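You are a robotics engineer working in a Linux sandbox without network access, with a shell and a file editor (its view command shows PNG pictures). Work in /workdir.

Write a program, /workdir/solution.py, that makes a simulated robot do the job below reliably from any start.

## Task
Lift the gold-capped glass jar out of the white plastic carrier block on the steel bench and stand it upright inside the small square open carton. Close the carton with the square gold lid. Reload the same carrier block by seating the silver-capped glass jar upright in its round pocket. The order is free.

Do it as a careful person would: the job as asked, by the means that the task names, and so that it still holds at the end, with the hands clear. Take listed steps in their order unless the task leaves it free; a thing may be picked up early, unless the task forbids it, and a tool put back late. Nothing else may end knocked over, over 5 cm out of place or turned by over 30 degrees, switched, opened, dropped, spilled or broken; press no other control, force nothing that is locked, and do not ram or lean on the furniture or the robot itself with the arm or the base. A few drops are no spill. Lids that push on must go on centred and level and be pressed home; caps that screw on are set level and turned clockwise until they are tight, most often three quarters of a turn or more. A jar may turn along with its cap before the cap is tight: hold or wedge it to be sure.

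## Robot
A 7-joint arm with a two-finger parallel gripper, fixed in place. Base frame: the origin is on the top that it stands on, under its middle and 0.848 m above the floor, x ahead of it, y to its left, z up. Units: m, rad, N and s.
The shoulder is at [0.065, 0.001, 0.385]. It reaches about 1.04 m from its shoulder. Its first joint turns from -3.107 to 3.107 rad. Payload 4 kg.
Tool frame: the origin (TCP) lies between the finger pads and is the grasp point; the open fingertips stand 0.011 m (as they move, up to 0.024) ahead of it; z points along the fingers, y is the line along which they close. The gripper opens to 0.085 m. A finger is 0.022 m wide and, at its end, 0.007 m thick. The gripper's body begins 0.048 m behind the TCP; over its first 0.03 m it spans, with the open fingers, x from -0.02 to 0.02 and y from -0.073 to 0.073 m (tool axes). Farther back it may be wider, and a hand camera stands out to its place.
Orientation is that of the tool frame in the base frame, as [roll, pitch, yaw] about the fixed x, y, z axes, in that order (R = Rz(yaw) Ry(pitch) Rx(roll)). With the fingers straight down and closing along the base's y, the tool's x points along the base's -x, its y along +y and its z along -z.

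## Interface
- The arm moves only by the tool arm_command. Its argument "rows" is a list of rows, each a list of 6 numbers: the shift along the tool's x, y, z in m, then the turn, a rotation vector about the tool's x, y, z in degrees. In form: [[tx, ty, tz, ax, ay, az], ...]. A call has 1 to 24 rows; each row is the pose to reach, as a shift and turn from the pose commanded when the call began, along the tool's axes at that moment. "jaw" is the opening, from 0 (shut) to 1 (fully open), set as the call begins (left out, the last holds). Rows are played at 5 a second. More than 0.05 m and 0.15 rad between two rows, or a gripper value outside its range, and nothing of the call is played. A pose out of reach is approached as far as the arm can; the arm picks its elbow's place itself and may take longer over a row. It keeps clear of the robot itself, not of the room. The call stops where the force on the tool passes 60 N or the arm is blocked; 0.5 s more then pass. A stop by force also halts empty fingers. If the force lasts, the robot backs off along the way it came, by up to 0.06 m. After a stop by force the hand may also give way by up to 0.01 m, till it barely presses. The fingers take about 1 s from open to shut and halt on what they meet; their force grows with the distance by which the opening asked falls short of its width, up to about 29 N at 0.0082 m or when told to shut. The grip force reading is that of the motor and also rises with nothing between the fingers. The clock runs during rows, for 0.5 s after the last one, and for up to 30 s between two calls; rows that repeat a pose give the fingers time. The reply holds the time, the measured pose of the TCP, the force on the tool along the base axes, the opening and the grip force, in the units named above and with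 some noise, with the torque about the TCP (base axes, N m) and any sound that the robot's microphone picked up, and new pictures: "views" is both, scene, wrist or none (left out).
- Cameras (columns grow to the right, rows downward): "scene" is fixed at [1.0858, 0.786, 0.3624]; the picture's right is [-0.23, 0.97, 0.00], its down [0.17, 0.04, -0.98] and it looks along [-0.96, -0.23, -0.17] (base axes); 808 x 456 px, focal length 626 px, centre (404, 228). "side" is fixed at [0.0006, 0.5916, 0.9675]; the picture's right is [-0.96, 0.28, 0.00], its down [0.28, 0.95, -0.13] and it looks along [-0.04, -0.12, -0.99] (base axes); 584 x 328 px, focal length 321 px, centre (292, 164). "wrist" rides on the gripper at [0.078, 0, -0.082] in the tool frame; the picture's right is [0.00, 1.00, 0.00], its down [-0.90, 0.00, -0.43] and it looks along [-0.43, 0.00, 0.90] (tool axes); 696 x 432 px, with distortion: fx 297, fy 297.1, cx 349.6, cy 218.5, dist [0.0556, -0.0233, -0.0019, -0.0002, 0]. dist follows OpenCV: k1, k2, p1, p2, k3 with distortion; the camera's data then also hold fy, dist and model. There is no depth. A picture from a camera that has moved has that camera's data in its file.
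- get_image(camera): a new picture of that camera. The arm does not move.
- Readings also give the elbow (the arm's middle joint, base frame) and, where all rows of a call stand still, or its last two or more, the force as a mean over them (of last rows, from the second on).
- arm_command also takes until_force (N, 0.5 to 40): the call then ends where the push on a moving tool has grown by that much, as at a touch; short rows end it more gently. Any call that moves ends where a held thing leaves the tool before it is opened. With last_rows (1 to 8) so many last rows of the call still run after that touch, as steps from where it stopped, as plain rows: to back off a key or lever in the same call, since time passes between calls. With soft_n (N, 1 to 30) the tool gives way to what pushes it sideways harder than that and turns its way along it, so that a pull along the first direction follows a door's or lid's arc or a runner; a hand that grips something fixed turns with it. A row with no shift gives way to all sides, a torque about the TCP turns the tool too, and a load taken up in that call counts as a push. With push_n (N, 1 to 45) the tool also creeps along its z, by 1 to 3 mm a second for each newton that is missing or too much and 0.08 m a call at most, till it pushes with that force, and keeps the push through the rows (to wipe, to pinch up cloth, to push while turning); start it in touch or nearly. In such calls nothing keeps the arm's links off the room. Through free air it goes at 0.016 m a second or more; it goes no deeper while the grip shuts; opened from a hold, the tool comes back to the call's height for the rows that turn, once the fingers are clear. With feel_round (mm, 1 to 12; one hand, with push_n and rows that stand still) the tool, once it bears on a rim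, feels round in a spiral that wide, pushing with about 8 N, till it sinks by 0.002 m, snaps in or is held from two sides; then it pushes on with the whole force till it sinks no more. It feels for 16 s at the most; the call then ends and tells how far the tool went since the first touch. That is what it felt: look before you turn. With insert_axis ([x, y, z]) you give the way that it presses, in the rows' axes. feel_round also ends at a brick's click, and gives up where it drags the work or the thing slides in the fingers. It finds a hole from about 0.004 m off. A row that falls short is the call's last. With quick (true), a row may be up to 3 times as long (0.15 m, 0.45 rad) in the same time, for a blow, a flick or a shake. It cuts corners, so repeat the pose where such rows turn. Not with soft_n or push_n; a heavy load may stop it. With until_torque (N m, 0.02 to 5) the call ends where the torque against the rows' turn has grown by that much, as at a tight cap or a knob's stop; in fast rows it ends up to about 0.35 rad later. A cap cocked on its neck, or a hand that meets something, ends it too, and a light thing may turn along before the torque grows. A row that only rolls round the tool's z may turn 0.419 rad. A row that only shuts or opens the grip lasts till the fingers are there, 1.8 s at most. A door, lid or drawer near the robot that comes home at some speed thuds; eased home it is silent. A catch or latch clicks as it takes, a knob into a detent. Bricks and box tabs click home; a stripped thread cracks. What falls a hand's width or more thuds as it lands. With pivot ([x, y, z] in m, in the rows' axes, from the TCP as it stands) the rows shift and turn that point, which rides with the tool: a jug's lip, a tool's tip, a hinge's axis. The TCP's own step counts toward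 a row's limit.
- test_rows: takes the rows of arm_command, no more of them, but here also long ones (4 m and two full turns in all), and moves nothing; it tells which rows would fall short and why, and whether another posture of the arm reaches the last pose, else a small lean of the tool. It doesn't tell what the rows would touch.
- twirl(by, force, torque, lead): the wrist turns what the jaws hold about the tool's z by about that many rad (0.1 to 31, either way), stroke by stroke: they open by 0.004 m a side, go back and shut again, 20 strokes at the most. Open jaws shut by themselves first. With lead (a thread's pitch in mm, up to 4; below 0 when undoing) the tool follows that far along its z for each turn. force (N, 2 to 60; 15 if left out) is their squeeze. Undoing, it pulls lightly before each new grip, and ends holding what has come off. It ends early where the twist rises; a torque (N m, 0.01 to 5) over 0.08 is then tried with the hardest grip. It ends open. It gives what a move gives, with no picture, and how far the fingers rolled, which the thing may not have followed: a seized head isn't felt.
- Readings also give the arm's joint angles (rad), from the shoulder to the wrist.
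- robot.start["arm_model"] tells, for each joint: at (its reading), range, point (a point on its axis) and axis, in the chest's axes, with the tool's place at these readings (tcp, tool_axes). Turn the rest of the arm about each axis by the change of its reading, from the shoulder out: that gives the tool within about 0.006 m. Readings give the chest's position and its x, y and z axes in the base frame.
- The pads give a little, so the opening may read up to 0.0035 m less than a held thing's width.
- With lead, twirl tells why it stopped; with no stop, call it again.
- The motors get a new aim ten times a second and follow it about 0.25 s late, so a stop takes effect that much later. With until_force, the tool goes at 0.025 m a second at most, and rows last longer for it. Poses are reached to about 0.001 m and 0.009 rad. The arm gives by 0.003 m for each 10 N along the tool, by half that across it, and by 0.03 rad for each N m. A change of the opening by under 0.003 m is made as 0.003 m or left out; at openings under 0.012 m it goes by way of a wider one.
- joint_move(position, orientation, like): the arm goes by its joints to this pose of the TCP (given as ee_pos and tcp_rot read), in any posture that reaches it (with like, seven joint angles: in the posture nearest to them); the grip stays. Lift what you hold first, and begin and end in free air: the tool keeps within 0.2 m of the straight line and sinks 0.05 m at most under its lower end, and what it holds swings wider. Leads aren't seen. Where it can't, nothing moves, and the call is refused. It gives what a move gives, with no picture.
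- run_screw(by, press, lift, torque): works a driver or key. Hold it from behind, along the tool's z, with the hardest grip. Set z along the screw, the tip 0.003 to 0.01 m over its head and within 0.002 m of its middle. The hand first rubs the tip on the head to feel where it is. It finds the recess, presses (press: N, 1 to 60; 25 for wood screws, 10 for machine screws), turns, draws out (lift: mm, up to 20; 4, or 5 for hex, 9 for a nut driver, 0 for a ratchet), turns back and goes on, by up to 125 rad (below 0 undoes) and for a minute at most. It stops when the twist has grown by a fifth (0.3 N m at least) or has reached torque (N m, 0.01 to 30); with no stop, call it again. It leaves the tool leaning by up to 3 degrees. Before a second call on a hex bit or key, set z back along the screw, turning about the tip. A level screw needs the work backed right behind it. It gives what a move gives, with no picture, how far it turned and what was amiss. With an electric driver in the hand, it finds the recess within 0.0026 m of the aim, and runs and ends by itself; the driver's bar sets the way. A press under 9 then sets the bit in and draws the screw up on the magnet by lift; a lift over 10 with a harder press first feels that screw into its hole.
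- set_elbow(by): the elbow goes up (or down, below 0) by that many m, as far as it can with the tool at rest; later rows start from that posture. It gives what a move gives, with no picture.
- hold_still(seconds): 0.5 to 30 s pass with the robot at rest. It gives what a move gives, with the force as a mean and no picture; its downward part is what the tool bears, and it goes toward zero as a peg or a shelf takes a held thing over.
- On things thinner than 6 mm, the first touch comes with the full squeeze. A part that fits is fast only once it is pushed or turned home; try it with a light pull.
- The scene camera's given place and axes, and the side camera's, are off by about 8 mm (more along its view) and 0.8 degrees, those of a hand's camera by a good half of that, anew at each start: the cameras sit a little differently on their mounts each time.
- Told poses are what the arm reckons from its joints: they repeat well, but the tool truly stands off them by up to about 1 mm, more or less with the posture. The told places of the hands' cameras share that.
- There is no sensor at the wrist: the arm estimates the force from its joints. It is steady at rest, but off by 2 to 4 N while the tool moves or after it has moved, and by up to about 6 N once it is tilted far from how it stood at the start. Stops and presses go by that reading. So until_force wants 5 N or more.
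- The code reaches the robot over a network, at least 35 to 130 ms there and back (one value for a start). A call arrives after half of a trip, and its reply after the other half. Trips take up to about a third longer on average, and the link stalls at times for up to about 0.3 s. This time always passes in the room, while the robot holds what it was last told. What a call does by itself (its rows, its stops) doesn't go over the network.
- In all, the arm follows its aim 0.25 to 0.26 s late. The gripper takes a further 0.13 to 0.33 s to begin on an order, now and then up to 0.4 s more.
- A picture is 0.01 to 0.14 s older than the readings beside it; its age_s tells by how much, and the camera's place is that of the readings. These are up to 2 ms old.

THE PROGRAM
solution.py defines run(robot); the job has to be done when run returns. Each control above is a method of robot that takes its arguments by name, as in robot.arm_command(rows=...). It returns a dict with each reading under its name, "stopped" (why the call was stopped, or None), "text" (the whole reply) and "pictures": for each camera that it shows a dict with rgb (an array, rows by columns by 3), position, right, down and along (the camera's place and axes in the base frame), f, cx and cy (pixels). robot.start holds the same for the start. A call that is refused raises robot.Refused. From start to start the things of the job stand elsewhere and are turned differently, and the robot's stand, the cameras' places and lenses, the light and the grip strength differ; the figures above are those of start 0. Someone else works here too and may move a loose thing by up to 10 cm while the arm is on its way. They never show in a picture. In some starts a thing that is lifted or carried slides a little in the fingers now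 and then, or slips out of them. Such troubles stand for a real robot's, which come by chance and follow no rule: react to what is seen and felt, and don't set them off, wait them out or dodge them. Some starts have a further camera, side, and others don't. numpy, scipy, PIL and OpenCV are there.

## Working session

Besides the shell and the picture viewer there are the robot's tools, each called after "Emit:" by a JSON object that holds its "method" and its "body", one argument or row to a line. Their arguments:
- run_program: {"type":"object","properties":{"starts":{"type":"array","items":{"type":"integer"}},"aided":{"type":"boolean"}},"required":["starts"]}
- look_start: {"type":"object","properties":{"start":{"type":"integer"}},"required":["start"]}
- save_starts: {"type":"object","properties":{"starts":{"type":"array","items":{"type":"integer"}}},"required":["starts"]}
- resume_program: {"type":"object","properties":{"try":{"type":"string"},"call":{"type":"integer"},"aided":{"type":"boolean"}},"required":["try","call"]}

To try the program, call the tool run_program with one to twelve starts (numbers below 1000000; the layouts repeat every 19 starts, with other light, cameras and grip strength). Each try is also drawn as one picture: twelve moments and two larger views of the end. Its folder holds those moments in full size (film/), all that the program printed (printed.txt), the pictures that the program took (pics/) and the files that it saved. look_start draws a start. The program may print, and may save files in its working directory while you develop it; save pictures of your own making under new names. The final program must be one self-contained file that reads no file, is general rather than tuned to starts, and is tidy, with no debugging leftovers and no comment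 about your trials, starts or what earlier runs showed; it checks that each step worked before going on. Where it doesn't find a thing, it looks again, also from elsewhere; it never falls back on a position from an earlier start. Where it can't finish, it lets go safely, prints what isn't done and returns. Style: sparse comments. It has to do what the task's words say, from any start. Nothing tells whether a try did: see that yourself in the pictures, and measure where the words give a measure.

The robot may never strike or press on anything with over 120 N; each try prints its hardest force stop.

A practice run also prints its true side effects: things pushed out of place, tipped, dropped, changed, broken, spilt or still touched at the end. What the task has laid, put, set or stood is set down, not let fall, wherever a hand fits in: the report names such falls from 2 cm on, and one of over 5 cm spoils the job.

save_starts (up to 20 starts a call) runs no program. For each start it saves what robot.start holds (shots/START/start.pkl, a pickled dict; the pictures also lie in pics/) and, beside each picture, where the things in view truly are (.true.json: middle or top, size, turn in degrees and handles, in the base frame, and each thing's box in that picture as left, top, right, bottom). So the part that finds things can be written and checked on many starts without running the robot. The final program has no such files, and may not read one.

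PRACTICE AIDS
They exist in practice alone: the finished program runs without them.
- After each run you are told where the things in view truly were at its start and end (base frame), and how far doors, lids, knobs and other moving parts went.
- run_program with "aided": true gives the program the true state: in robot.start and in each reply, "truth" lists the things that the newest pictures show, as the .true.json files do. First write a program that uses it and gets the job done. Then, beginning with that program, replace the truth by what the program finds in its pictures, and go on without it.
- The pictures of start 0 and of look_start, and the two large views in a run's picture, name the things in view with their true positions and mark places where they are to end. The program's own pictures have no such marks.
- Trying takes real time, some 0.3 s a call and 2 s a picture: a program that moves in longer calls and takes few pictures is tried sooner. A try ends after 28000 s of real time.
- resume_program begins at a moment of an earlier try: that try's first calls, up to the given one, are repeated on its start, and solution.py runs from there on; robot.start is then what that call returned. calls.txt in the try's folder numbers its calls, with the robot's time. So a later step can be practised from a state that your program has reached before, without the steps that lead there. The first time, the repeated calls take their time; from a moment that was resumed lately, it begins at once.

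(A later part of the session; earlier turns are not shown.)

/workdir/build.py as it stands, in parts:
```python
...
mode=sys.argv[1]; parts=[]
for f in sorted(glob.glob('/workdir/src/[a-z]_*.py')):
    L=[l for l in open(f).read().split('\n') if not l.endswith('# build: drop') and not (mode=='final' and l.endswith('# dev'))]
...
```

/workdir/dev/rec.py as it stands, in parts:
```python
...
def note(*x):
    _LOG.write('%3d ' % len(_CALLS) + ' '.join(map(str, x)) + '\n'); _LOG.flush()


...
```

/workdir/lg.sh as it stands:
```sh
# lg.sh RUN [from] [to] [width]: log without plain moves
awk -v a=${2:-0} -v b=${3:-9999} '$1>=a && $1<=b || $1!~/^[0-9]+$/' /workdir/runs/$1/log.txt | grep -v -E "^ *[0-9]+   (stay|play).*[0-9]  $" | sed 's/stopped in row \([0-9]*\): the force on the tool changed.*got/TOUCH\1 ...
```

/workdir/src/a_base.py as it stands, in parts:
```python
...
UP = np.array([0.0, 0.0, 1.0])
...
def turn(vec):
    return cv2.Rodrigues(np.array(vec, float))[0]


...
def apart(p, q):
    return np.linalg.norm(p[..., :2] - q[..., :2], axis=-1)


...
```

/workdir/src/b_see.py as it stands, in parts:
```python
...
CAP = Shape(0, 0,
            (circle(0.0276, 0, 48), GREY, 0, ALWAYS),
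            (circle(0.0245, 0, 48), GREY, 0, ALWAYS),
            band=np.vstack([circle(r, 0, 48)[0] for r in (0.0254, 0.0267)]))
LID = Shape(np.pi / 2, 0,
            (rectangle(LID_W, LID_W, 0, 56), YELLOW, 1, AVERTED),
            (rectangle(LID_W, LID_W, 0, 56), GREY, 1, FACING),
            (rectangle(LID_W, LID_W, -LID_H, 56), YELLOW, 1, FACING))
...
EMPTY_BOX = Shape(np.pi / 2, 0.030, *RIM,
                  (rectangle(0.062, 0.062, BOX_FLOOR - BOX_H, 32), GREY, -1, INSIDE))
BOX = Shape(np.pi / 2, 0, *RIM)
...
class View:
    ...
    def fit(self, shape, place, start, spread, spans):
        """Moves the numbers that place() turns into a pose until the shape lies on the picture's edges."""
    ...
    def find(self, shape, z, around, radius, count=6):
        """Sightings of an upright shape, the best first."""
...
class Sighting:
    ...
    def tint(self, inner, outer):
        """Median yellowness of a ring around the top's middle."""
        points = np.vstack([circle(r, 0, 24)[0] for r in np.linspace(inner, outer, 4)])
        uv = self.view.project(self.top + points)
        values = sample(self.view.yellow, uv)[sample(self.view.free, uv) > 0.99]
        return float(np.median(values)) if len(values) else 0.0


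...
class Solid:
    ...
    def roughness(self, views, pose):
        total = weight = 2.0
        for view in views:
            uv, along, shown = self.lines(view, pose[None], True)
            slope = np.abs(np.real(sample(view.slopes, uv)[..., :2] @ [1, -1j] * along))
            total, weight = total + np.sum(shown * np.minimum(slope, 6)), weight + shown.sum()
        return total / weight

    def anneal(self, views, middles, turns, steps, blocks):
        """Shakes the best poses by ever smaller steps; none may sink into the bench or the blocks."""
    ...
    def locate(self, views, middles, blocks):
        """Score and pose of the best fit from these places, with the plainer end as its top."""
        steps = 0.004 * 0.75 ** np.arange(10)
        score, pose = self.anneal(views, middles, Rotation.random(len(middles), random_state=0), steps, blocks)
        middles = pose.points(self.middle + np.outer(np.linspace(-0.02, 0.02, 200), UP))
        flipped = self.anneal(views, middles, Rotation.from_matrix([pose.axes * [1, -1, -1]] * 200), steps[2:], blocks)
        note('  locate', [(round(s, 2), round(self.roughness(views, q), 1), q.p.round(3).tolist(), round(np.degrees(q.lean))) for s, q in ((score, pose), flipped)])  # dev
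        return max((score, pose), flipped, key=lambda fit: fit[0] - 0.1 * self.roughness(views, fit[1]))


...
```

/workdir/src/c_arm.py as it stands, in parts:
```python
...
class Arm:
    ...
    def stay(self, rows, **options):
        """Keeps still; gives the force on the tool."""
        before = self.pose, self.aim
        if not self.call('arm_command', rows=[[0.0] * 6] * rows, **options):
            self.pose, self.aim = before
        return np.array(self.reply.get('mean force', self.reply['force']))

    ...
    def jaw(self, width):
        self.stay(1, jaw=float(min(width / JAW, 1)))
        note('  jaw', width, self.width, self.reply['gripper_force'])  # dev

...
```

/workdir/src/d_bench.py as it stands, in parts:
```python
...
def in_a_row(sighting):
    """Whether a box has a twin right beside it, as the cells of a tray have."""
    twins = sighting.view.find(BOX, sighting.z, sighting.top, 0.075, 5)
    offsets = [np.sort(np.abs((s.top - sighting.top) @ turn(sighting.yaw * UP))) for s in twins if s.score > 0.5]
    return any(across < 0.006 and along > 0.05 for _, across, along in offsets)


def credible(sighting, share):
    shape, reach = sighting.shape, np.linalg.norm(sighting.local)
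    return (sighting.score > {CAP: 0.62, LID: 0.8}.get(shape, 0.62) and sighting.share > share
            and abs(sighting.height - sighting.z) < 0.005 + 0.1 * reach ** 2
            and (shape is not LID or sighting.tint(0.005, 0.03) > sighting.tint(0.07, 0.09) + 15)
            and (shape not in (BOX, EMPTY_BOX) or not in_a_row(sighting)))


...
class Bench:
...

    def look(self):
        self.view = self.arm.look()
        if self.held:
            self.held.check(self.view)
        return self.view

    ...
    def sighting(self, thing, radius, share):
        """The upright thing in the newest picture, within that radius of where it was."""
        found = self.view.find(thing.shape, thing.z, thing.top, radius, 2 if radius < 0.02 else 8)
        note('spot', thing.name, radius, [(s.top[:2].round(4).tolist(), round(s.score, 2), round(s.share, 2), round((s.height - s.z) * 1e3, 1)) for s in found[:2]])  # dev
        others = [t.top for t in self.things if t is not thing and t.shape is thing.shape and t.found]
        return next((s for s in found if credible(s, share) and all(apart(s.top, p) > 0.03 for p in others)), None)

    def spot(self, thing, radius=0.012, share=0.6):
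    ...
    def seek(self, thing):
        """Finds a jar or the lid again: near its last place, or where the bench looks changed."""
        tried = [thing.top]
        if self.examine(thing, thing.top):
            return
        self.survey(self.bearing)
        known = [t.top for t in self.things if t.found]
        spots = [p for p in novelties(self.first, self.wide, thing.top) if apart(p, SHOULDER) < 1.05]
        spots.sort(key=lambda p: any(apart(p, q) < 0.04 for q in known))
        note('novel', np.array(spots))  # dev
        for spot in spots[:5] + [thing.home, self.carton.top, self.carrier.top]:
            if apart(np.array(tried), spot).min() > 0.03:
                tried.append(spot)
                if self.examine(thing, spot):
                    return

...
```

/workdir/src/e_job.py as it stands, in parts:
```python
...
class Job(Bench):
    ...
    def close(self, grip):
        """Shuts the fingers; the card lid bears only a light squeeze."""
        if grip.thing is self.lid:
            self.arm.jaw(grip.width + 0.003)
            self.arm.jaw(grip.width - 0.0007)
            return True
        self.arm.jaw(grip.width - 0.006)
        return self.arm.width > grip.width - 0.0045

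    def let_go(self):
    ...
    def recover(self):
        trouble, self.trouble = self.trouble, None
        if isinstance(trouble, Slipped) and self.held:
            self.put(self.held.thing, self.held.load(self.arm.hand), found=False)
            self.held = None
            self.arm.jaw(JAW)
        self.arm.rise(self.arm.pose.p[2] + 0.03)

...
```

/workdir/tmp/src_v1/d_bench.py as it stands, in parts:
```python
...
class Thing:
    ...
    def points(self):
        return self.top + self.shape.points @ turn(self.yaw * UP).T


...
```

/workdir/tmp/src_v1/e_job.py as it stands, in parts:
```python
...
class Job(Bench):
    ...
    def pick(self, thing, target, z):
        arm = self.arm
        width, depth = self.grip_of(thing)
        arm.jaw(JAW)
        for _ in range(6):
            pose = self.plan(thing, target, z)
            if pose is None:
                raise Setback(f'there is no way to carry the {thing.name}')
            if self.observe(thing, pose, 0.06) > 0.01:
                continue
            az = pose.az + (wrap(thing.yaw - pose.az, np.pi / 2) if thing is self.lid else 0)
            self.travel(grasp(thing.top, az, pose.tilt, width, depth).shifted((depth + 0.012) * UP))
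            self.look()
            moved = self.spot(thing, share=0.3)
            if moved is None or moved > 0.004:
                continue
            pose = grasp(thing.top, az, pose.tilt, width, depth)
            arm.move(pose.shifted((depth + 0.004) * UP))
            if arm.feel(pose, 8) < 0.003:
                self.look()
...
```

```bash
cd /workdir && python3 - <<'E'
def sub(f,a,b,n=1):
    s=open(f).read(); assert s.count(a)==n,(a,s.count(a)); open(f,'w').write(s.replace(a,b))
B,C,D,E='src/b_see.py','src/c_arm.py','src/d_bench.py','src/e_job.py'
sub(D,'''    twins = sighting.view.find(BOX, sighting.z, sighting.top, 0.075, 5)
    offsets = [np.sort(np.abs((s.top - sighting.top) @ turn(sighting.yaw * UP))) for s in twins if s.score > 0.5]
''','''    twins = [s for s in sighting.view.find(BOX, sighting.z, sighting.top, 0.075, 5) if s.score > 0.5 and s.share > 0.6]
    offsets = [np.sort(np.abs((s.top - sighting.top) @ turn(sighting.yaw * UP))) for s in twins]
''')
sub(D,'''    return (sighting.score > {CAP: 0.62, LID: 0.8}.get(shape, 0.62) and sighting.share > share
            and abs(sighting.height - sighting.z) < 0.005 + 0.1 * reach ** 2
            and (shape is not LID or sighting.tint(0.005, 0.03) > sighting.tint(0.07, 0.09) + 15)
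            and (shape not in (BOX, EMPTY_BOX) or not in_a_row(sighting)))
''','''    return (sighting.score > (0.8 if shape is LID else 0.62) and sighting.share > share
            and abs(sighting.height - sighting.z) < 0.005 + 0.1 * reach ** 2
            and (shape is not LID or sighting.tint(0.005, 0.03) > sighting.tint(0.07, 0.09) + 15))
''')
sub(D,'''        return next((s for s in found if credible(s, share) and all(apart(s.top, p) > 0.03 for p in others)), None)
''','''        for seen in found:
            doubtful = thing is self.carton and not (thing.found and apart(seen.top, thing.top) < 0.012)
            if credible(seen, share) and all(apart(seen.top, p) > 0.03 for p in others):
                if not (doubtful and in_a_row(seen)):
                    return seen
        return None
''')
sub(E,'''        if grip.thing is self.lid:
            self.arm.jaw(grip.width + 0.003)
            self.arm.jaw(grip.width - 0.0007)
            return True
        self.arm.jaw(grip.width - 0.006)
        return self.arm.width > grip.width - 0.0045
''','''        arm = self.arm
        if grip.thing is not self.lid:
            arm.jaw(grip.width - 0.006)
            return arm.width > grip.width - 0.0045
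        for short in (0.0009, 0.001, 0.0012):
            arm.jaw(grip.width + 0.0035)
            arm.jaw(grip.width - short)
            if arm.squeeze() > 0.7:
                return True
        return False
''')
sub(C,'''    def look(self):''','''    def squeeze(self):
        """The grip force, averaged against its noise."""
        forces = [self.reply['gripper_force']]
        for _ in range(2):
            self.stay(1)
            forces.append(self.reply['gripper_force'])
        note('  squeeze', forces)  # dev
        return np.mean(forces)

    def look(self):''')
sub(E,'''        if isinstance(trouble, Slipped) and self.held:
''','''        if self.held and (isinstance(trouble, Slipped) or self.arm.squeeze() < 0.25):
''')
sub(B,'''        score, pose = self.anneal(views, middles, Rotation.random(len(middles), random_state=0), steps, blocks)
        middles = pose.points(self.middle + np.outer(np.linspace(-0.02, 0.02, 200), UP))
        flipped = self.anneal(views, middles, Rotation.from_matrix([pose.axes * [1, -1, -1]] * 200), steps[2:], blocks)
        note('  locate', [(round(s, 2), round(self.roughness(views, q), 1), q.p.round(3).tolist(), round(np.degrees(q.lean))) for s, q in ((score, pose), flipped)])  # dev
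        return max((score, pose), flipped, key=lambda fit: fit[0] - 0.1 * self.roughness(views, fit[1]))
''','''        fits = [self.anneal(views, middles, Rotation.random(len(middles), random_state=0), steps, blocks)]
        for spread, first in ((0.02, 2), (0.001, 6)):
            pose = max(fits, key=lambda fit: fit[0])[1]
            middles = pose.points(self.middle + np.outer(np.linspace(-spread, spread, 200), UP))
            flipped = Rotation.from_matrix([pose.axes * [1, -1, -1]] * len(middles))
            fits.append(self.anneal(views, middles, flipped, steps[first:], blocks))
        note('  locate', [(round(s, 2), round(self.roughness(views, q), 1), q.p.round(3).tolist(), round(np.degrees(q.lean))) for s, q in fits])  # dev
        return max(fits, key=lambda fit: fit[0] - 0.1 * self.roughness(views, fit[1]))
''')
sub(D,"note('novel', np.array(spots))","note('novel', np.round(spots, 3).tolist())")
E
python3 build.py dev; sh lg.sh 027_start18 60 95 150 | grep -v "^ \["
```

```text
1545 lines
 60 spot gold 0.012 [([0.5503, -0.0258], 0.98, 1.0, -1.3)]
 60 travel True [0. 0.] 0.0
 61   play [ 0.5455 -0.0217  0.1478] [-0.1274  0.2027 -0.2496] [2.3, 2.6, -0.1] 0.0853 0.1 
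 62 spot gold 0.012 [([0.5501, -0.0257], 1.0, 1.0, -0.8)]
 63   play [ 0.5453 -0.0216  0.1398] [ 0.14   -0.5856  0.2504] [2.0, 1.5, -0.1] 0.0853 0.1 
 65   play [ 0.5453 -0.0216  0.1208] [ 0.14   -0.4856  0.0504] [2.2, 2.3, 0.1] 0.0853 0.0 
 66 spot gold 0.012 [([0.5503, -0.0255], 1.0, 1.0, -0.3)]
 67   jaw 0.05 0.0556 17.5
 68 spot gold 0.012 [([0.5501, -0.0259], 1.01, 0.77, -0.0)]
 68 held gold 1.01 [0.0605 0.015  0.0627] -0.7
 69   play [ 0.5453 -0.0216  0.1608] [-0.26    0.0144  0.4504] [3.4, 3.0, -1.6] 0.0556 17.7 
 69 travel False [0.03 0.01] 0.0
 70   play [ 0.5453 -0.0216  0.1908] [ 0.04   -0.1856  0.1504] [1.0, 1.6, -1.9] 0.0556 18.3 
 73   follow 3 [ 0.8482 -0.0198  0.1378] [ 0.04  1.05  0.07  1.39 -0.42 -0.08  0.3 ] 0.1 128.9
 74   play [ 0.8481 -0.0203  0.1274] [-0.165   0.0278 -0.6   ] [1.4, 1.7, -1.2] 0.0556 18.1 
 75 held gold 1.0 [ 0.3275  0.041  -0.4577] 0.0
 75 spot carton 0.012 [([0.9742, -0.033], 0.78, 1.0, 1.1), ([0.9701, -0.0289], 0.62, 1.0, 1.2)]
 75 travel True [0. 0.] 0.0
 76   play [ 0.9681 -0.0322  0.1254] [-0.226  -0.9301  0.1   ] [0.8, 2.6, -0.9] 0.0556 17.9 
 77 held gold 0.98 [ 0.4725 -0.3557 -0.3243] -0.4
 77 above 0.0 0.0
 77 spot carton 0.13 [([1.0016, 0.0503], 0.29, 0.61, -0.2), ([1.0704, 0.0504], 0.22, 1.0, -0.3)]
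 78   play [ 0.9681 -0.0322  0.1174] [-0.426   0.1699 -0.    ] [0.5, 0.8, -1.1] 0.0556 17.5 
 80   play [ 0.9681 -0.0322  0.0757] [0.674  0.3699 0.1769] [-0.2, 1.6, -0.9] 0.0556 17.9 
 81 held gold 0.99 [0.3298 0.0265 0.6307] -0.7
 81 above 0.75 0.35
 81 in 0.0002 [0.0005 0.0005 0.0131] 0.2
 82   jaw 0.0676 0.0675 0.0
 83   play [ 0.9681 -0.0322  0.1057] [-0.226  -0.0301 -0.0231] [2.1, 2.4, -1.6] 0.0675 0.1 
 84   jaw 0.085 0.0853 0.1
 85   jaw 0.085 0.0853 0.1
 85 travel False [0. 0.] 0.0
 87   follow 2 [ 0.8946 -0.0513  0.1336] [-0.14  1.24 -0.05  0.71 -0.2   0.7   0.48] 0.01 149.9
 88   play [ 0.8947 -0.0513  0.1331] [ 0.2523  0.3758 -0.4288] [0.7, 2.2, -0.4] 0.0853 0.2 
 89 spot gold 0.012 [([0.9789, -0.0369], 0.96, 1.0, 1.9)]
 89 spot carton 0.012 [([0.9754, -0.0352], 0.98, 1.0, -0.0)]
 89 confirm gold True 0.0017
 90   jaw 0.085 0.0853 0.0
 90 plan silver 0.0 0.0 [ 0.  0. -1.]
 90 travel False [0. 0.] 0.0
 93   follow 3 [ 0.5899 -0.2109  0.1133] [-0.37  0.93  0.02  1.38 -0.03  0.82  0.05] 0.01 158.4
 94   play [ 0.5905 -0.2108  0.1129] [ 1.102   0.1405 -0.    ] [-0.4, -0.1, 0.0] 0.0853 0.0 
 95 spot silver 0.012 [([0.5906, -0.211], 0.86, 1.0, -1.2)]
 95 travel True [0. 0.] 0.0
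```

```bash
cd /workdir && cat > dev/sub.py <<'E'
A,B,C,D,E=['/workdir/src/'+f for f in ('a_base.py','b_see.py','c_arm.py','d_bench.py','e_job.py')]
def sub(f,a,b,n=1):
    s=open(f).read(); assert s.count(a)==n,(a,s.count(a)); open(f,'w').write(s.replace(a,b))
E
cd dev && python3 - <<'X'
from sub import *
sub(E,'''        if self.held and (isinstance(trouble, Slipped) or self.arm.squeeze() < 0.25):
''','''        if self.held and isinstance(trouble, Slipped):
''')
X
cd .. && python3 build.py dev
```

```text
1545 lines
```

Emit:
{"method": "run_program", "body": {
  "starts": [1,18]
}}

```text
start 1: the program ran to its end; ended at 311 s after 181 calls; force stops 0; side effects: none; picture: runs/028_start1/film.png
truly, at the start (base frame, m): gold-capped cream jar middle [0.025, 0.5, 0.083], turned -90.0 degrees; gift box top [0.04, 0.854, 0.003], turned -143.0 degrees; carton lid middle [0.14, 0.664, 0.008], turned -15.0 degrees; jar carton middle [0.04, 0.854, 0.027], turned -143.0 degrees; silver-capped cream jar middle [0.21, 0.54, 0.021], turned -90.0 degrees; puck top [0.025, 0.5, 0.062], turned -90.0 degrees; jar cap middle [0.025, 0.5, 0.1], turned -90.0 degrees; jar puck middle [0.025, 0.5, 0.044], turned -90.0 degrees; jar cap middle [0.21, 0.54, 0.038], turned -90.0 degrees
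truly, at the end (base frame, m): gift box top [0.04, 0.854, 0.003], turned -143.0 degrees; carton lid middle [0.04, 0.853, 0.05], turned 37.0 degrees; jar carton middle [0.04, 0.854, 0.027], turned -143.0 degrees; puck top [0.027, 0.5, 0.062], turned -90.0 degrees; jar cap middle [0.04, 0.856, 0.042], turned -93.0 degrees; jar cap middle [0.027, 0.5, 0.1], turned -70.0 degrees; jar puck middle [0.027, 0.5, 0.044], turned -90.0 degrees; inner plug middle [0.364, 0.736, 0.007], turned -90.0 degrees; packing tray middle [0.4, 0.885, 0.015], turned 0.0 degrees; inner plug middle [0.364, 0.672, 0.007], turned -90.0 degrees
truly, parts that move: press lever turns from 0 (shut) to 90 (open) degrees: -0 at the start, -0 to -0 on the way, -0 at the end; press ram slides from 0 (shut) to 56 (open) mm: -0 at the start, -0 to -0 on the way, -0 at the end; packing drawer slides from 0 (shut) to 340 (open) mm: 0 at the start, 0 to 0 on the way, 0 at the end; check scale tare button slides from 0 (shut) to 2 (open) mm: -0 at the start, -0 to -0 on the way, -0 at the end; outfeed start button slides from 0 (shut) to 3 (open) mm: -0 at the start, -0 to -0 on the way, -0 at the end; capper button slides from 0 (shut) to 3 (open) mm: -0 at the start, -0 to -0 on the way, -0 at the end; outfeed stop button slides from 0 (shut) to 3 (open) mm: -0 at the start, -0 to -0 on the way, -0 at the end; counter reset button slides from 0 (shut) to 3 (open) mm: -0 at the start, -0 to -0 on the way, -0 at the end

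start 18: the program ran to its end; ended at 331 s after 205 calls; force stops 0; side effects: none; picture: runs/028_start18/film.png
truly, at the start (base frame, m): gold-capped cream jar middle [0.55, -0.025, 0.083], turned 180.0 degrees; gift box top [0.972, -0.032, 0.003], turned 134.0 degrees; carton lid middle [0.738, -0.256, 0.008], turned -138.0 degrees; jar carton middle [0.972, -0.032, 0.027], turned 134.0 degrees; silver-capped cream jar middle [0.59, -0.21, 0.021], turned 180.0 degrees; puck top [0.55, -0.025, 0.062], turned 180.0 degrees; press lever middle [0.372, -0.455, 0.302], turned to -0.0 degrees (shut 0.0, open 90.0); outfeed start button middle [0.23, -0.205, 0.068], slid to -0.0 (shut 0.0, open 0.003); press ram middle [0.41, -0.46, 0.185], slid to -0.0 (shut 0.0, open 0.056); capper button middle [0.235, -0.29, 0.068], slid to -0.0 (shut 0.0, open 0.003); check scale tare button middle [0.34, -0.179, 0.019], slid to -0.0 (shut 0.0, open 0.002); check scale middle [0.395, -0.265, 0.009], turned 180.0 degrees; outfeed stop button middle [0.17, -0.205, 0.068], slid to -0.0 (shut 0.0, open 0.003); counter reset button middle [0.175, -0.29, 0.068], slid to -0.0 (shut 0.0, open 0.003); jar cap middle [0.55, -0.025, 0.1], turned 180.0 degrees; jar cap middle [0.59, -0.21, 0.038], turned 180.0 degrees
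truly, at the end (base frame, m): gift box top [0.977, -0.038, 0.003], turned 154.0 degrees; carton lid middle [0.978, -0.038, 0.05], turned -116.0 degrees; jar carton middle [0.977, -0.038, 0.027], turned 154.0 degrees; puck top [0.55, -0.025, 0.062], turned 180.0 degrees; jar cap middle [0.979, -0.04, 0.042], turned -126.0 degrees; packing tray middle [0.935, -0.4, 0.015], turned -90.0 degrees; wide filling nozzle middle [1.32, -0.301, 0.186], turned 180.0 degrees; jar cap middle [0.55, -0.025, 0.1], turned -160.0 degrees; inner plug middle [0.786, -0.364, 0.007], turned 180.0 degrees
truly, parts that move: press lever turns from 0 (shut) to 90 (open) degrees: -0 at the start, -0 to -0 on the way, -0 at the end; outfeed start button slides from 0 (shut) to 3 (open) mm: -0 at the start, -0 to -0 on the way, -0 at the end; press ram slides from 0 (shut) to 56 (open) mm: -0 at the start, -0 to -0 on the way, -0 at the end; capper button slides from 0 (shut) to 3 (open) mm: -0 at the start, -0 to -0 on the way, -0 at the end; check scale tare button slides from 0 (shut) to 2 (open) mm: -0 at the start, -0 to -0 on the way, -0 at the end; outfeed stop button slides from 0 (shut) to 3 (open) mm: -0 at the start, -0 to -0 on the way, -0 at the end; counter reset button slides from 0 (shut) to 3 (open) mm: -0 at the start, -0 to -0 on the way, -0 at the end
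```

```bash
cd /workdir; sh lg.sh 028_start1 140 190 150 | grep -v -E "travel|follow"; grep -E "squeeze|turned|pressed|STOP" runs/028_start18/log.txt | cut -c1-170
```

```text
140 spot lid 0.012 [([0.1405, 0.6628], 0.98, 0.64, 0.4)]
141   jaw 0.08050000000000002 0.0809 0.0
142   jaw 0.07610000000000001 0.0768 1.9
144   squeeze [1.9, 2.3, 2.5]
145 spot lid 0.012 [([0.1416, 0.663], 0.98, 0.48, -0.4)]
145 held lid 0.98 [-0.0238  0.0106 -0.3932] 0.2
146   play [0.1401 0.6608 0.0407] [0.2404 0.4097 0.9223] [-1.2, 1.3, 0.4] 0.0768 2.7 
147   play [0.1401 0.6608 0.1407] [ 0.0404 -0.0903 -0.3777] [-1.4, 1.0, 0.0] 0.0768 2.2 
153   play [0.1025 0.772  0.0894] [ 0.8832  0.1944 -0.    ] [0.2, 0.6, 1.5] 0.0768 2.4 
154 held lid 0.97 [ 0.6886  0.7474 -0.6868] 0.3
154 spot carton 0.012 [([0.0399, 0.8536], 0.98, 1.0, -1.1)]
155   play [0.0409 0.8502 0.0881] [0.4931 0.1286 0.0959] [0.2, 1.4, 0.2] 0.0768 2.5 
156 held lid 0.98 [-0.5753  0.0027  0.1518] -0.3
156 above 0.0 0.0
156 spot carton 0.13 [([-0.0399, 0.9471], 0.19, 1.0, -0.1), ([-0.0397, 0.9288], 0.16, 1.0, -0.1)]
157   play [0.0409 0.8502 0.0801] [-0.1069 -0.1714  0.0959] [0.2, 0.7, 0.5] 0.0768 2.1 
159   play [0.0409 0.8502 0.0631] [-0.0069  0.6286  0.2959] [0.1, -0.3, 2.8] 0.0768 2.6 
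160 held lid 0.98 [-1.0944 -0.0289  0.9057] 0.1
160 above 0.0 0.0
160 spot carton 0.13 [([-0.0344, 0.9419], 0.16, 0.98, -0.2), ([-0.0328, 0.8367], 0.18, 0.66, 0.0)]
160 in 0.0003 [ 0.0007 -0.0005  0.0001] 0.2
161   jaw 0.0891 0.0851 0.0
162   play [0.0409 0.8502 0.0931] [-0.4069  0.2286  0.4959] [0.3, 0.5, -1.6] 0.0851 0.1 
163   jaw 0.085 0.0851 0.0
164   jaw 0.085 0.0851 0.1
165   play [0.0409 0.8502 0.1031] [ 0.4931  0.0286 -0.3041] [1.2, -0.4, -2.2] 0.0851 0.0 
169   play [0.0642 0.7709 0.152 ] [-1.5591  0.0943  1.0547] [0.4, -1.3, 0.5] 0.0851 0.0 
170 spot lid 0.012 [([0.0406, 0.8522], 0.98, 1.0, 0.3)]
171   jaw 0 0.0 30.7
174   play [0.0406 0.8465 0.0995] [-0.0265  0.0639 -0.7578] [-1.2, -0.7, 3.5] 0.0 30.8 
176   play [0.0406 0.8465 0.0785] [0.2735 1.0639 5.0422] [-0.5, -2.8, 9.5] 0.0 27.7 
176 pressed 0.0585 [-0.5, -2.8, 9.5]
177   play [0.0406 0.8465 0.1185] [ 0.1735 -0.2361  0.0422] [-1.0, 0.0, -0.5] 0.0 30.3 
178   jaw 0.085 0.0851 0.0
179   play [0.0406 0.8465 0.1485] [ 0.1735  0.0639 -0.1578] [-1.8, 0.3, 1.0] 0.0851 0.1 
180 spot lid 0.012 [([0.0403, 0.8523], 0.98, 1.0, 1.1)]
180 confirm lid True 0.0011
181   play [0.0406 0.8465 0.25  ] [0.7735 0.1639 0.4   ] [0.2, 1.0, 0.2] 0.0851 0.0 
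146 turned [-44.  21.] [ 0.9764 -0.0373  0.054 ]
168   squeeze [1.7, 1.8, 1.3]
200 pressed 0.0599 [-1.8, 2.7, 3.7]
```

Emit:
{"method": "run_program", "body": {
  "starts": [190,192,193,194,196,198,205,207]
}}

```text
start 190: the program ran to its end; ended at 275 s after 178 calls; force stops 0; side effects: none; picture: runs/029_start190/film.png
truly, at the start (base frame, m): gift box top [0.016, 0.744, 0.003], turned -5.0 degrees; carton lid middle [0.164, 0.729, 0.008], turned -97.0 degrees; jar carton middle [0.016, 0.744, 0.027], turned -5.0 degrees; silver-capped cream jar middle [0.21, 0.54, 0.021], turned -90.0 degrees; puck top [0.025, 0.5, 0.062], turned -90.0 degrees; press lever middle [0.455, 0.322, 0.302], turned to -0.0 degrees (shut 0.0, open 90.0); jar cap middle [0.025, 0.5, 0.1], turned -90.0 degrees; press ram middle [0.46, 0.36, 0.185], slid to -0.0 (shut 0.0, open 0.056); jar cap middle [0.21, 0.54, 0.038], turned -90.0 degrees; check scale middle [0.265, 0.345, 0.009], turned -90.0 degrees; check scale tare button middle [0.179, 0.29, 0.019], slid to -0.0 (shut 0.0, open 0.002); outfeed start button middle [0.205, 0.18, 0.068], slid to -0.0 (shut 0.0, open 0.003); jar puck middle [0.025, 0.5, 0.044], turned -90.0 degrees; capper button middle [0.29, 0.185, 0.068], slid to -0.0 (shut 0.0, open 0.003); inner plug middle [0.364, 0.543, 0.007], turned -90.0 degrees; outfeed stop button middle [0.205, 0.12, 0.068], slid to -0.0 (shut 0.0, open 0.003)
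truly, at the end (base frame, m): gift box top [0.016, 0.742, 0.003], turned -5.0 degrees; carton lid middle [0.015, 0.743, 0.05], turned -94.0 degrees; jar carton middle [0.016, 0.742, 0.027], turned -5.0 degrees; silver-capped cream jar middle [0.025, 0.501, 0.083], turned -69.0 degrees; puck top [0.025, 0.501, 0.062], turned -90.0 degrees; jar cap middle [0.015, 0.743, 0.042], turned -84.0 degrees; jar cap middle [0.025, 0.501, 0.1], turned -69.0 degrees; jar puck middle [0.025, 0.501, 0.044], turned -90.0 degrees; packing drawer middle [0.052, 0.52, -0.11], slid to 0.0 (shut 0.0, open 0.34); inner plug middle [0.364, 0.736, 0.007], turned -90.0 degrees; inner plug middle [0.364, 0.672, 0.007], turned -90.0 degrees; inner plug middle [0.364, 0.607, 0.007], turned -90.0 degrees
truly, parts that move: press lever turns from 0 (shut) to 90 (open) degrees: -0 at the start, -0 to -0 on the way, -0 at the end; press ram slides from 0 (shut) to 56 (open) mm: -0 at the start, -0 to -0 on the way, -0 at the end; check scale tare button slides from 0 (shut) to 2 (open) mm: -0 at the start, -0 to -0 on the way, -0 at the end; outfeed start button slides from 0 (shut) to 3 (open) mm: -0 at the start, -0 to -0 on the way, -0 at the end; capper button slides from 0 (shut) to 3 (open) mm: -0 at the start, -0 to -0 on the way, -0 at the end; outfeed stop button slides from 0 (shut) to 3 (open) mm: -0 at the start, -0 to -0 on the way, -0 at the end; packing drawer slides from 0 (shut) to 340 (open) mm: 0 at the start, 0 to 0 on the way, 0 at the end; seals drawer slides from 0 (shut) to 340 (open) mm: 0 at the start, 0 to 0 on the way, 0 at the end

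start 192: the program ran to its end; ended at 305 s after 188 calls; force stops 0; side effects: none; picture: runs/029_start192/film.png
truly, at the start (base frame, m): gold-capped cream jar middle [0.025, 0.5, 0.083], turned -90.0 degrees; gift box top [0.044, 0.722, 0.003], turned -170.0 degrees; carton lid middle [0.185, 0.755, 0.008], turned 39.0 degrees; jar carton middle [0.044, 0.722, 0.027], turned -170.0 degrees; silver-capped cream jar middle [0.21, 0.54, 0.021], turned -90.0 degrees; puck top [0.025, 0.5, 0.062], turned -90.0 degrees; jar cap middle [0.025, 0.5, 0.1], turned -90.0 degrees; jar puck middle [0.025, 0.5, 0.044], turned -90.0 degrees
truly, at the end (base frame, m): gift box top [0.044, 0.722, 0.003], turned -170.0 degrees; carton lid middle [0.043, 0.723, 0.05], turned 10.0 degrees; jar carton middle [0.044, 0.722, 0.027], turned -170.0 degrees; silver-capped cream jar middle [0.027, 0.5, 0.083], turned -70.0 degrees; puck top [0.027, 0.5, 0.062], turned -90.0 degrees; jar cap middle [0.043, 0.723, 0.042], turned -90.0 degrees; jar cap middle [0.027, 0.5, 0.1], turned -70.0 degrees; jar puck middle [0.027, 0.5, 0.044], turned -90.0 degrees; inner plug middle [0.364, 0.736, 0.007], turned -90.0 degrees; inner plug middle [0.364, 0.672, 0.007], turned -90.0 degrees; inner plug middle [0.364, 0.607, 0.007], turned -90.0 degrees; inner plug middle [0.364, 0.543, 0.007], turned -90.0 degrees; closure tray middle [0.4, 0.64, 0.006], turned -90.0 degrees
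truly, parts that move: press lever turns from 0 (shut) to 90 (open) degrees: -0 at the start, -0 to -0 on the way, -0 at the end; press ram slides from 0 (shut) to 56 (open) mm: -0 at the start, -0 to -0 on the way, -0 at the end; check scale tare button slides from 0 (shut) to 2 (open) mm: -0 at the start, -0 to -0 on the way, -0 at the end; outfeed start button slides from 0 (shut) to 3 (open) mm: -0 at the start, -0 to -0 on the way, -0 at the end; capper button slides from 0 (shut) to 3 (open) mm: -0 at the start, -0 to -0 on the way, -0 at the end; outfeed stop button slides from 0 (shut) to 3 (open) mm: -0 at the start, -0 to -0 on the way, -0 at the end; counter reset button slides from 0 (shut) to 3 (open) mm: -0 at the start, -0 to -0 on the way, -0 at the end

start 193: the program ran to its end; ended at 293 s after 179 calls; force stops 0; side effects: none; picture: runs/029_start193/film.png
truly, at the start (base frame, m): gold-capped cream jar middle [0.025, 0.5, 0.083], turned -90.0 degrees; gift box top [-0.016, 0.704, 0.003], turned -128.0 degrees; carton lid middle [0.152, 0.848, 0.008], turned 9.0 degrees; jar carton middle [-0.016, 0.704, 0.027], turned -128.0 degrees; silver-capped cream jar middle [0.21, 0.54, 0.021], turned -90.0 degrees; puck top [0.025, 0.5, 0.062], turned -90.0 degrees; jar cap middle [0.025, 0.5, 0.1], turned -90.0 degrees; jar puck middle [0.025, 0.5, 0.044], turned -90.0 degrees; jar cap middle [0.21, 0.54, 0.038], turned -90.0 degrees; check scale tare button middle [0.179, 0.29, 0.019], slid to -0.0 (shut 0.0, open 0.002)
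truly, at the end (base frame, m): gift box top [0.026, 0.787, 0.003], turned -130.0 degrees; carton lid middle [0.026, 0.787, 0.05], turned -40.0 degrees; jar carton middle [0.026, 0.787, 0.027], turned -130.0 degrees; silver-capped cream jar middle [0.026, 0.5, 0.083], turned -70.0 degrees; puck top [0.026, 0.5, 0.062], turned -90.0 degrees; jar cap middle [0.025, 0.787, 0.042], turned -90.0 degrees; jar cap middle [0.026, 0.5, 0.1], turned -70.0 degrees; jar puck middle [0.026, 0.5, 0.044], turned -90.0 degrees; inner plug middle [0.364, 0.736, 0.007], turned -90.0 degrees; inner plug middle [0.364, 0.672, 0.007], turned -90.0 degrees
truly, parts that move: check scale tare button slides from 0 (shut) to 2 (open) mm: -0 at the start, -0 to -0 on the way, -0 at the end; press lever turns from 0 (shut) to 90 (open) degrees: -0 at the start, -0 to -0 on the way, -0 at the end; press ram slides from 0 (shut) to 56 (open) mm: -0 at the start, -0 to -0 on the way, -0 at the end; outfeed start button slides from 0 (shut) to 3 (open) mm: -0 at the start, -0 to -0 on the way, -0 at the end; capper button slides from 0 (shut) to 3 (open) mm: -0 at the start, -0 to -0 on the way, -0 at the end; clamp wing nut turns from 0 (shut) to 180 (open) degrees: 0 at the start, 0 to 0 on the way, 0 at the end; nozzle clamp turns from 0 (shut) to 40 (open) degrees: 0 at the start, 0 to 0 on the way, 0 at the end; rear clamp half turns from 0 (shut) to 40 (open) degrees: 0 at the start, 0 to 0 on the way, 0 at the end

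start 194: the program ran to its end; ended at 288 s after 173 calls; force stops 0; side effects: none; picture: runs/029_start194/film.png
truly, at the start (base frame, m): gold-capped cream jar middle [0.55, -0.025, 0.083], turned 180.0 degrees; gift box top [0.833, 0.026, 0.003], turned 46.0 degrees; carton lid middle [0.969, -0.142, 0.008], turned 80.0 degrees; jar carton middle [0.833, 0.026, 0.027], turned 46.0 degrees; silver-capped cream jar middle [0.59, -0.21, 0.021], turned -180.0 degrees; puck top [0.55, -0.025, 0.062], turned -180.0 degrees; press lever middle [0.372, -0.455, 0.302], turned to -0.0 degrees (shut 0.0, open 90.0); press ram middle [0.41, -0.46, 0.185], slid to -0.0 (shut 0.0, open 0.056); capper button middle [0.235, -0.29, 0.068], slid to -0.0 (shut 0.0, open 0.003); counter reset button middle [0.175, -0.29, 0.068], slid to -0.0 (shut 0.0, open 0.003); outfeed start button middle [0.23, -0.205, 0.068], slid to -0.0 (shut 0.0, open 0.003); check scale middle [0.395, -0.265, 0.009], turned -180.0 degrees; outfeed speed dial middle [0.105, -0.315, 0.072], turned to 60.0 degrees (shut 0.0, open 120.0); check scale tare button middle [0.34, -0.179, 0.019], slid to -0.0 (shut 0.0, open 0.002); gripper lift switch middle [0.095, -0.205, 0.072], turned to 0.0 degrees (shut 0.0, open 90.0); emergency stop button middle [0.025, -0.315, 0.088], slid to 0.0 (shut 0.0, open 0.008)
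truly, at the end (base frame, m): gift box top [0.834, 0.026, 0.003], turned 46.0 degrees; carton lid middle [0.834, 0.028, 0.05], turned 136.0 degrees; jar carton middle [0.834, 0.026, 0.027], turned 46.0 degrees; puck top [0.55, -0.025, 0.062], turned -180.0 degrees; jar cap middle [0.834, 0.027, 0.042], turned -174.0 degrees; jar cap middle [0.55, -0.025, 0.1], turned -160.0 degrees; jar puck middle [0.55, -0.025, 0.044], turned -180.0 degrees
truly, parts that move: press lever turns from 0 (shut) to 90 (open) degrees: -0 at the start, -0 to -0 on the way, -0 at the end; press ram slides from 0 (shut) to 56 (open) mm: -0 at the start, -0 to -0 on the way, -0 at the end; capper button slides from 0 (shut) to 3 (open) mm: -0 at the start, -0 to -0 on the way, -0 at the end; counter reset button slides from 0 (shut) to 3 (open) mm: -0 at the start, -0 to -0 on the way, -0 at the end; outfeed start button slides from 0 (shut) to 3 (open) mm: -0 at the start, -0 to -0 on the way, -0 at the end; outfeed speed dial turns from 0 (shut) to 120 (open) degrees: 60 at the start, 60 to 60 on the way, 60 at the end; check scale tare button slides from 0 (shut) to 2 (open) mm: -0 at the start, -0 to -0 on the way, -0 at the end; gripper lift switch turns from 0 (shut) to 90 (open) degrees: 0 at the start, 0 to 0 on the way, 0 at the end

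start 196: the program ran to its end; ended at 728 s after 410 calls; force stops 0; side effects: lane jar a1 tipped; gift box broken; gift box was pushed out of place; picture: runs/029_start196/film.png
truly, at the start (base frame, m): gold-capped cream jar middle [0.025, 0.5, 0.083], turned -90.0 degrees; gift box top [0.07, 0.79, 0.003], turned -176.0 degrees; carton lid middle [0.23, 0.881, 0.008], turned -133.0 degrees; jar carton middle [0.07, 0.79, 0.027], turned -176.0 degrees; silver-capped cream jar middle [0.21, 0.54, 0.021], turned -90.0 degrees; puck top [0.025, 0.5, 0.062], turned -90.0 degrees; jar cap middle [0.025, 0.5, 0.1], turned -90.0 degrees; jar puck middle [0.025, 0.5, 0.044], turned -90.0 degrees
truly, at the end (base frame, m): gold-capped cream jar middle [0.189, 0.696, 0.028], turned -89.0 degrees; gift box top [0.149, 0.765, 0.003], turned -180.0 degrees; carton lid middle [0.23, 0.881, 0.008], turned -133.0 degrees; jar carton middle [0.149, 0.765, 0.027], turned -180.0 degrees; silver-capped cream jar middle [0.21, 0.54, 0.021], turned -90.0 degrees; puck top [0.025, 0.5, 0.062], turned -90.0 degrees; jar cap middle [0.189, 0.696, 0.011], turned -89.0 degrees; jar cap middle [0.21, 0.54, 0.038], turned -90.0 degrees; inner plug middle [0.364, 0.672, 0.007], turned -90.0 degrees; inner plug middle [0.364, 0.736, 0.007], turned -90.0 degrees; jar puck middle [0.025, 0.5, 0.044], turned -90.0 degrees; inner plug middle [0.364, 0.607, 0.007], turned -90.0 degrees; closure tray middle [0.4, 0.64, 0.006], turned -90.0 degrees; inner plug middle [0.364, 0.543, 0.007], turned -90.0 degrees; jar cap middle [0.435, 0.672, 0.015], turned -90.0 degrees; jar cap middle [0.435, 0.736, 0.015], turned -90.0 degrees
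truly, parts that move: press lever turns from 0 (shut) to 90 (open) degrees: -0 at the start, -0 to -0 on the way, -0 at the end; press ram slides from 0 (shut) to 56 (open) mm: -0 at the start, -0 to -0 on the way, -0 at the end; check scale tare button slides from 0 (shut) to 2 (open) mm: -0 at the start, -0 to -0 on the way, -0 at the end; outfeed start button slides from 0 (shut) to 3 (open) mm: -0 at the start, -0 to -0 on the way, -0 at the end; capper button slides from 0 (shut) to 3 (open) mm: -0 at the start, -0 to -0 on the way, -0 at the end; outfeed stop button slides from 0 (shut) to 3 (open) mm: -0 at the start, -0 to -0 on the way, -0 at the end
Not done: the gold-capped jar is not confirmed in its place at the carton.
Not done: the silver-capped jar is not confirmed in its place at the carrier block.
Not done: the lid is not confirmed in its place at the carton.

start 198: the program ran to its end; ended at 378 s after 236 calls; force stops 0; side effects: none; picture: runs/029_start198/film.png
truly, at the start (base frame, m): gift box top [0.04, 0.872, 0.003], turned 63.0 degrees; carton lid middle [0.19, 0.883, 0.008], turned 22.0 degrees; jar carton middle [0.04, 0.872, 0.027], turned 63.0 degrees; silver-capped cream jar middle [0.21, 0.59, 0.021], turned -90.0 degrees; puck top [0.025, 0.55, 0.062], turned -90.0 degrees; press lever middle [0.455, 0.372, 0.302], turned to -0.0 degrees (shut 0.0, open 90.0); press ram middle [0.46, 0.41, 0.185], slid to -0.0 (shut 0.0, open 0.056); capper button middle [0.29, 0.235, 0.068], slid to -0.0 (shut 0.0, open 0.003); counter reset button middle [0.29, 0.175, 0.068], slid to -0.0 (shut 0.0, open 0.003); outfeed start button middle [0.205, 0.23, 0.068], slid to -0.0 (shut 0.0, open 0.003); check scale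 middle [0.265, 0.395, 0.009], turned -90.0 degrees; outfeed stop button middle [0.205, 0.17, 0.068], slid to -0.0 (shut 0.0, open 0.003); outfeed speed dial middle [0.315, 0.105, 0.072], turned to 60.0 degrees (shut 0.0, open 120.0); check scale tare button middle [0.179, 0.34, 0.019], slid to -0.0 (shut 0.0, open 0.002); gripper lift switch middle [0.205, 0.095, 0.072], turned to 0.0 degrees (shut 0.0, open 90.0); emergency stop button middle [0.315, 0.025, 0.088], slid to 0.0 (shut 0.0, open 0.008)
truly, at the end (base frame, m): gift box top [0.04, 0.872, 0.003], turned 63.0 degrees; carton lid middle [0.04, 0.873, 0.05], turned -27.0 degrees; jar carton middle [0.04, 0.872, 0.027], turned 63.0 degrees; puck top [0.027, 0.551, 0.062], turned -90.0 degrees; jar cap middle [0.039, 0.873, 0.042], turned -85.0 degrees; jar cap middle [0.027, 0.551, 0.1], turned -81.0 degrees; jar puck middle [0.027, 0.551, 0.044], turned -90.0 degrees; inner plug middle [0.364, 0.786, 0.007], turned -90.0 degrees; inner plug middle [0.364, 0.722, 0.007], turned -90.0 degrees; packing tray middle [0.4, 0.935, 0.015], turned 0.0 degrees
truly, parts that move: press lever turns from 0 (shut) to 90 (open) degrees: -0 at the start, -0 to -0 on the way, -0 at the end; press ram slides from 0 (shut) to 56 (open) mm: -0 at the start, -0 to -0 on the way, -0 at the end; capper button slides from 0 (shut) to 3 (open) mm: -0 at the start, -0 to -0 on the way, -0 at the end; counter reset button slides from 0 (shut) to 3 (open) mm: -0 at the start, -0 to -0 on the way, -0 at the end; outfeed start button slides from 0 (shut) to 3 (open) mm: -0 at the start, -0 to -0 on the way, -0 at the end; outfeed stop button slides from 0 (shut) to 3 (open) mm: -0 at the start, -0 to -0 on the way, -0 at the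 end; outfeed speed dial turns from 0 (shut) to 120 (open) degrees: 60 at the start, 60 to 60 on the way, 60 at the end; check scale tare button slides from 0 (shut) to 2 (open) mm: -0 at the start, -0 to -0 on the way, -0 at the end

start 205: the program ran to its end; ended at 285 s after 183 calls; force stops 0; side effects: none; picture: runs/029_start205/film.png
truly, at the start (base frame, m): gold-capped cream jar middle [0.025, 0.45, 0.083], turned -90.0 degrees; gift box top [0.012, 0.788, 0.003], turned 77.0 degrees; carton lid middle [0.197, 0.865, 0.008], turned 152.0 degrees; jar carton middle [0.012, 0.788, 0.027], turned 77.0 degrees; silver-capped cream jar middle [0.21, 0.49, 0.021], turned -90.0 degrees; puck top [0.025, 0.45, 0.062], turned -90.0 degrees; press lever middle [0.455, 0.272, 0.302], turned to -0.0 degrees (shut 0.0, open 90.0); press ram middle [0.46, 0.31, 0.185], slid to -0.0 (shut 0.0, open 0.056); jar cap middle [0.435, 0.493, 0.015], turned -90.0 degrees; check scale middle [0.265, 0.295, 0.009], turned -90.0 degrees; inner plug middle [0.364, 0.493, 0.007], turned -90.0 degrees; capper button middle [0.29, 0.135, 0.068], slid to -0.0 (shut 0.0, open 0.003); jar cap middle [0.21, 0.49, 0.038], turned -90.0 degrees; sponge middle [0.55, 0.45, 0.016]; jar cap middle [0.435, 0.557, 0.015], turned -90.0 degrees; inner plug middle [0.364, 0.557, 0.007], turned -90.0 degrees
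truly, at the end (base frame, m): gift box top [0.012, 0.789, 0.003], turned 77.0 degrees; carton lid middle [0.011, 0.789, 0.05], turned 167.0 degrees; jar carton middle [0.012, 0.789, 0.027], turned 77.0 degrees; silver-capped cream jar middle [0.024, 0.45, 0.083], turned -70.0 degrees; puck top [0.024, 0.45, 0.062], turned -90.0 degrees; jar cap middle [0.012, 0.789, 0.042], turned -82.0 degrees; jar cap middle [0.024, 0.45, 0.1], turned -70.0 degrees; jar puck middle [0.024, 0.45, 0.044], turned -90.0 degrees; inner plug middle [0.364, 0.686, 0.007], turned -90.0 degrees
truly, parts that move: press lever turns from 0 (shut) to 90 (open) degrees: -0 at the start, -0 to -0 on the way, -0 at the end; press ram slides from 0 (shut) to 56 (open) mm: -0 at the start, -0 to -0 on the way, -0 at the end; capper button slides from 0 (shut) to 3 (open) mm: -0 at the start, -0 to -0 on the way, -0 at the end; packing drawer slides from 0 (shut) to 340 (open) mm: 0 at the start, 0 to 0 on the way, 0 at the end; check scale tare button slides from 0 (shut) to 2 (open) mm: -0 at the start, -0 to -0 on the way, -0 at the end; outfeed start button slides from 0 (shut) to 3 (open) mm: -0 at the start, -0 to -0 on the way, -0 at the end; outfeed stop button slides from 0 (shut) to 3 (open) mm: -0 at the start, -0 to -0 on the way, -0 at the end; counter reset button slides from 0 (shut) to 3 (open) mm: -0 at the start, -0 to -0 on the way, -0 at the end

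start 207: the program ran to its end; ended at 445 s after 267 calls; force stops 0; side effects: none; picture: runs/029_start207/film.png
truly, at the start (base frame, m): gold-capped cream jar middle [0.025, 0.5, 0.083], turned -90.0 degrees; gift box top [0.061, 0.75, 0.003], turned 173.0 degrees; carton lid middle [0.197, 0.872, 0.008], turned -170.0 degrees; jar carton middle [0.061, 0.75, 0.027], turned 173.0 degrees; silver-capped cream jar middle [0.21, 0.54, 0.021], turned -90.0 degrees; puck top [0.025, 0.5, 0.062], turned -90.0 degrees; press lever middle [0.455, 0.322, 0.302], turned to -0.0 degrees (shut 0.0, open 90.0); press ram middle [0.46, 0.36, 0.185], slid to -0.0 (shut 0.0, open 0.056); capper button middle [0.29, 0.185, 0.068], slid to -0.0 (shut 0.0, open 0.003); check scale middle [0.265, 0.345, 0.009], turned -90.0 degrees; outfeed start button middle [0.205, 0.18, 0.068], slid to -0.0 (shut 0.0, open 0.003); check scale tare button middle [0.179, 0.29, 0.019], slid to -0.0 (shut 0.0, open 0.002); counter reset button middle [0.29, 0.125, 0.068], slid to -0.0 (shut 0.0, open 0.003); jar cap middle [0.21, 0.54, 0.038], turned -90.0 degrees; outfeed stop button middle [0.205, 0.12, 0.068], slid to -0.0 (shut 0.0, open 0.003); jar cap middle [0.025, 0.5, 0.1], turned -90.0 degrees
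truly, at the end (base frame, m): gift box top [0.058, 0.751, 0.003], turned 174.0 degrees; carton lid middle [0.057, 0.752, 0.05], turned 174.0 degrees; jar carton middle [0.058, 0.751, 0.027], turned 174.0 degrees; silver-capped cream jar middle [0.026, 0.5, 0.083], turned -70.0 degrees; puck top [0.026, 0.499, 0.062], turned -90.0 degrees; jar cap middle [0.057, 0.751, 0.042], turned -78.0 degrees; jar cap middle [0.026, 0.5, 0.1], turned -70.0 degrees; jar puck middle [0.026, 0.499, 0.044], turned -90.0 degrees; inner plug middle [0.364, 0.736, 0.007], turned -90.0 degrees; inner plug middle [0.364, 0.672, 0.007], turned -90.0 degrees; inner plug middle [0.364, 0.607, 0.007], turned -90.0 degrees; packing drawer middle [0.052, 0.52, -0.11], slid to 0.0 (shut 0.0, open 0.34); closure tray middle [0.4, 0.64, 0.006], turned -90.0 degrees; packing tray middle [0.4, 0.885, 0.015], turned 0.0 degrees; inner plug middle [0.364, 0.543, 0.007], turned -90.0 degrees; jar cap middle [0.435, 0.736, 0.015], turned -90.0 degrees
truly, parts that move: press lever turns from 0 (shut) to 90 (open) degrees: -0 at the start, -0 to -0 on the way, -0 at the end; press ram slides from 0 (shut) to 56 (open) mm: -0 at the start, -0 to -0 on the way, -0 at the end; capper button slides from 0 (shut) to 3 (open) mm: -0 at the start, -0 to -0 on the way, -0 at the end; outfeed start button slides from 0 (shut) to 3 (open) mm: -0 at the start, -0 to -0 on the way, -0 at the end; check scale tare button slides from 0 (shut) to 2 (open) mm: -0 at the start, -0 to -0 on the way, -0 at the end; counter reset button slides from 0 (shut) to 3 (open) mm: -0 at the start, -0 to -0 on the way, -0 at the end; outfeed stop button slides from 0 (shut) to 3 (open) mm: -0 at the start, -0 to -0 on the way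, -0 at the end; packing drawer slides from 0 (shut) to 340 (open) mm: 0 at the start, 0 to 0 on the way, 0 at the end
```

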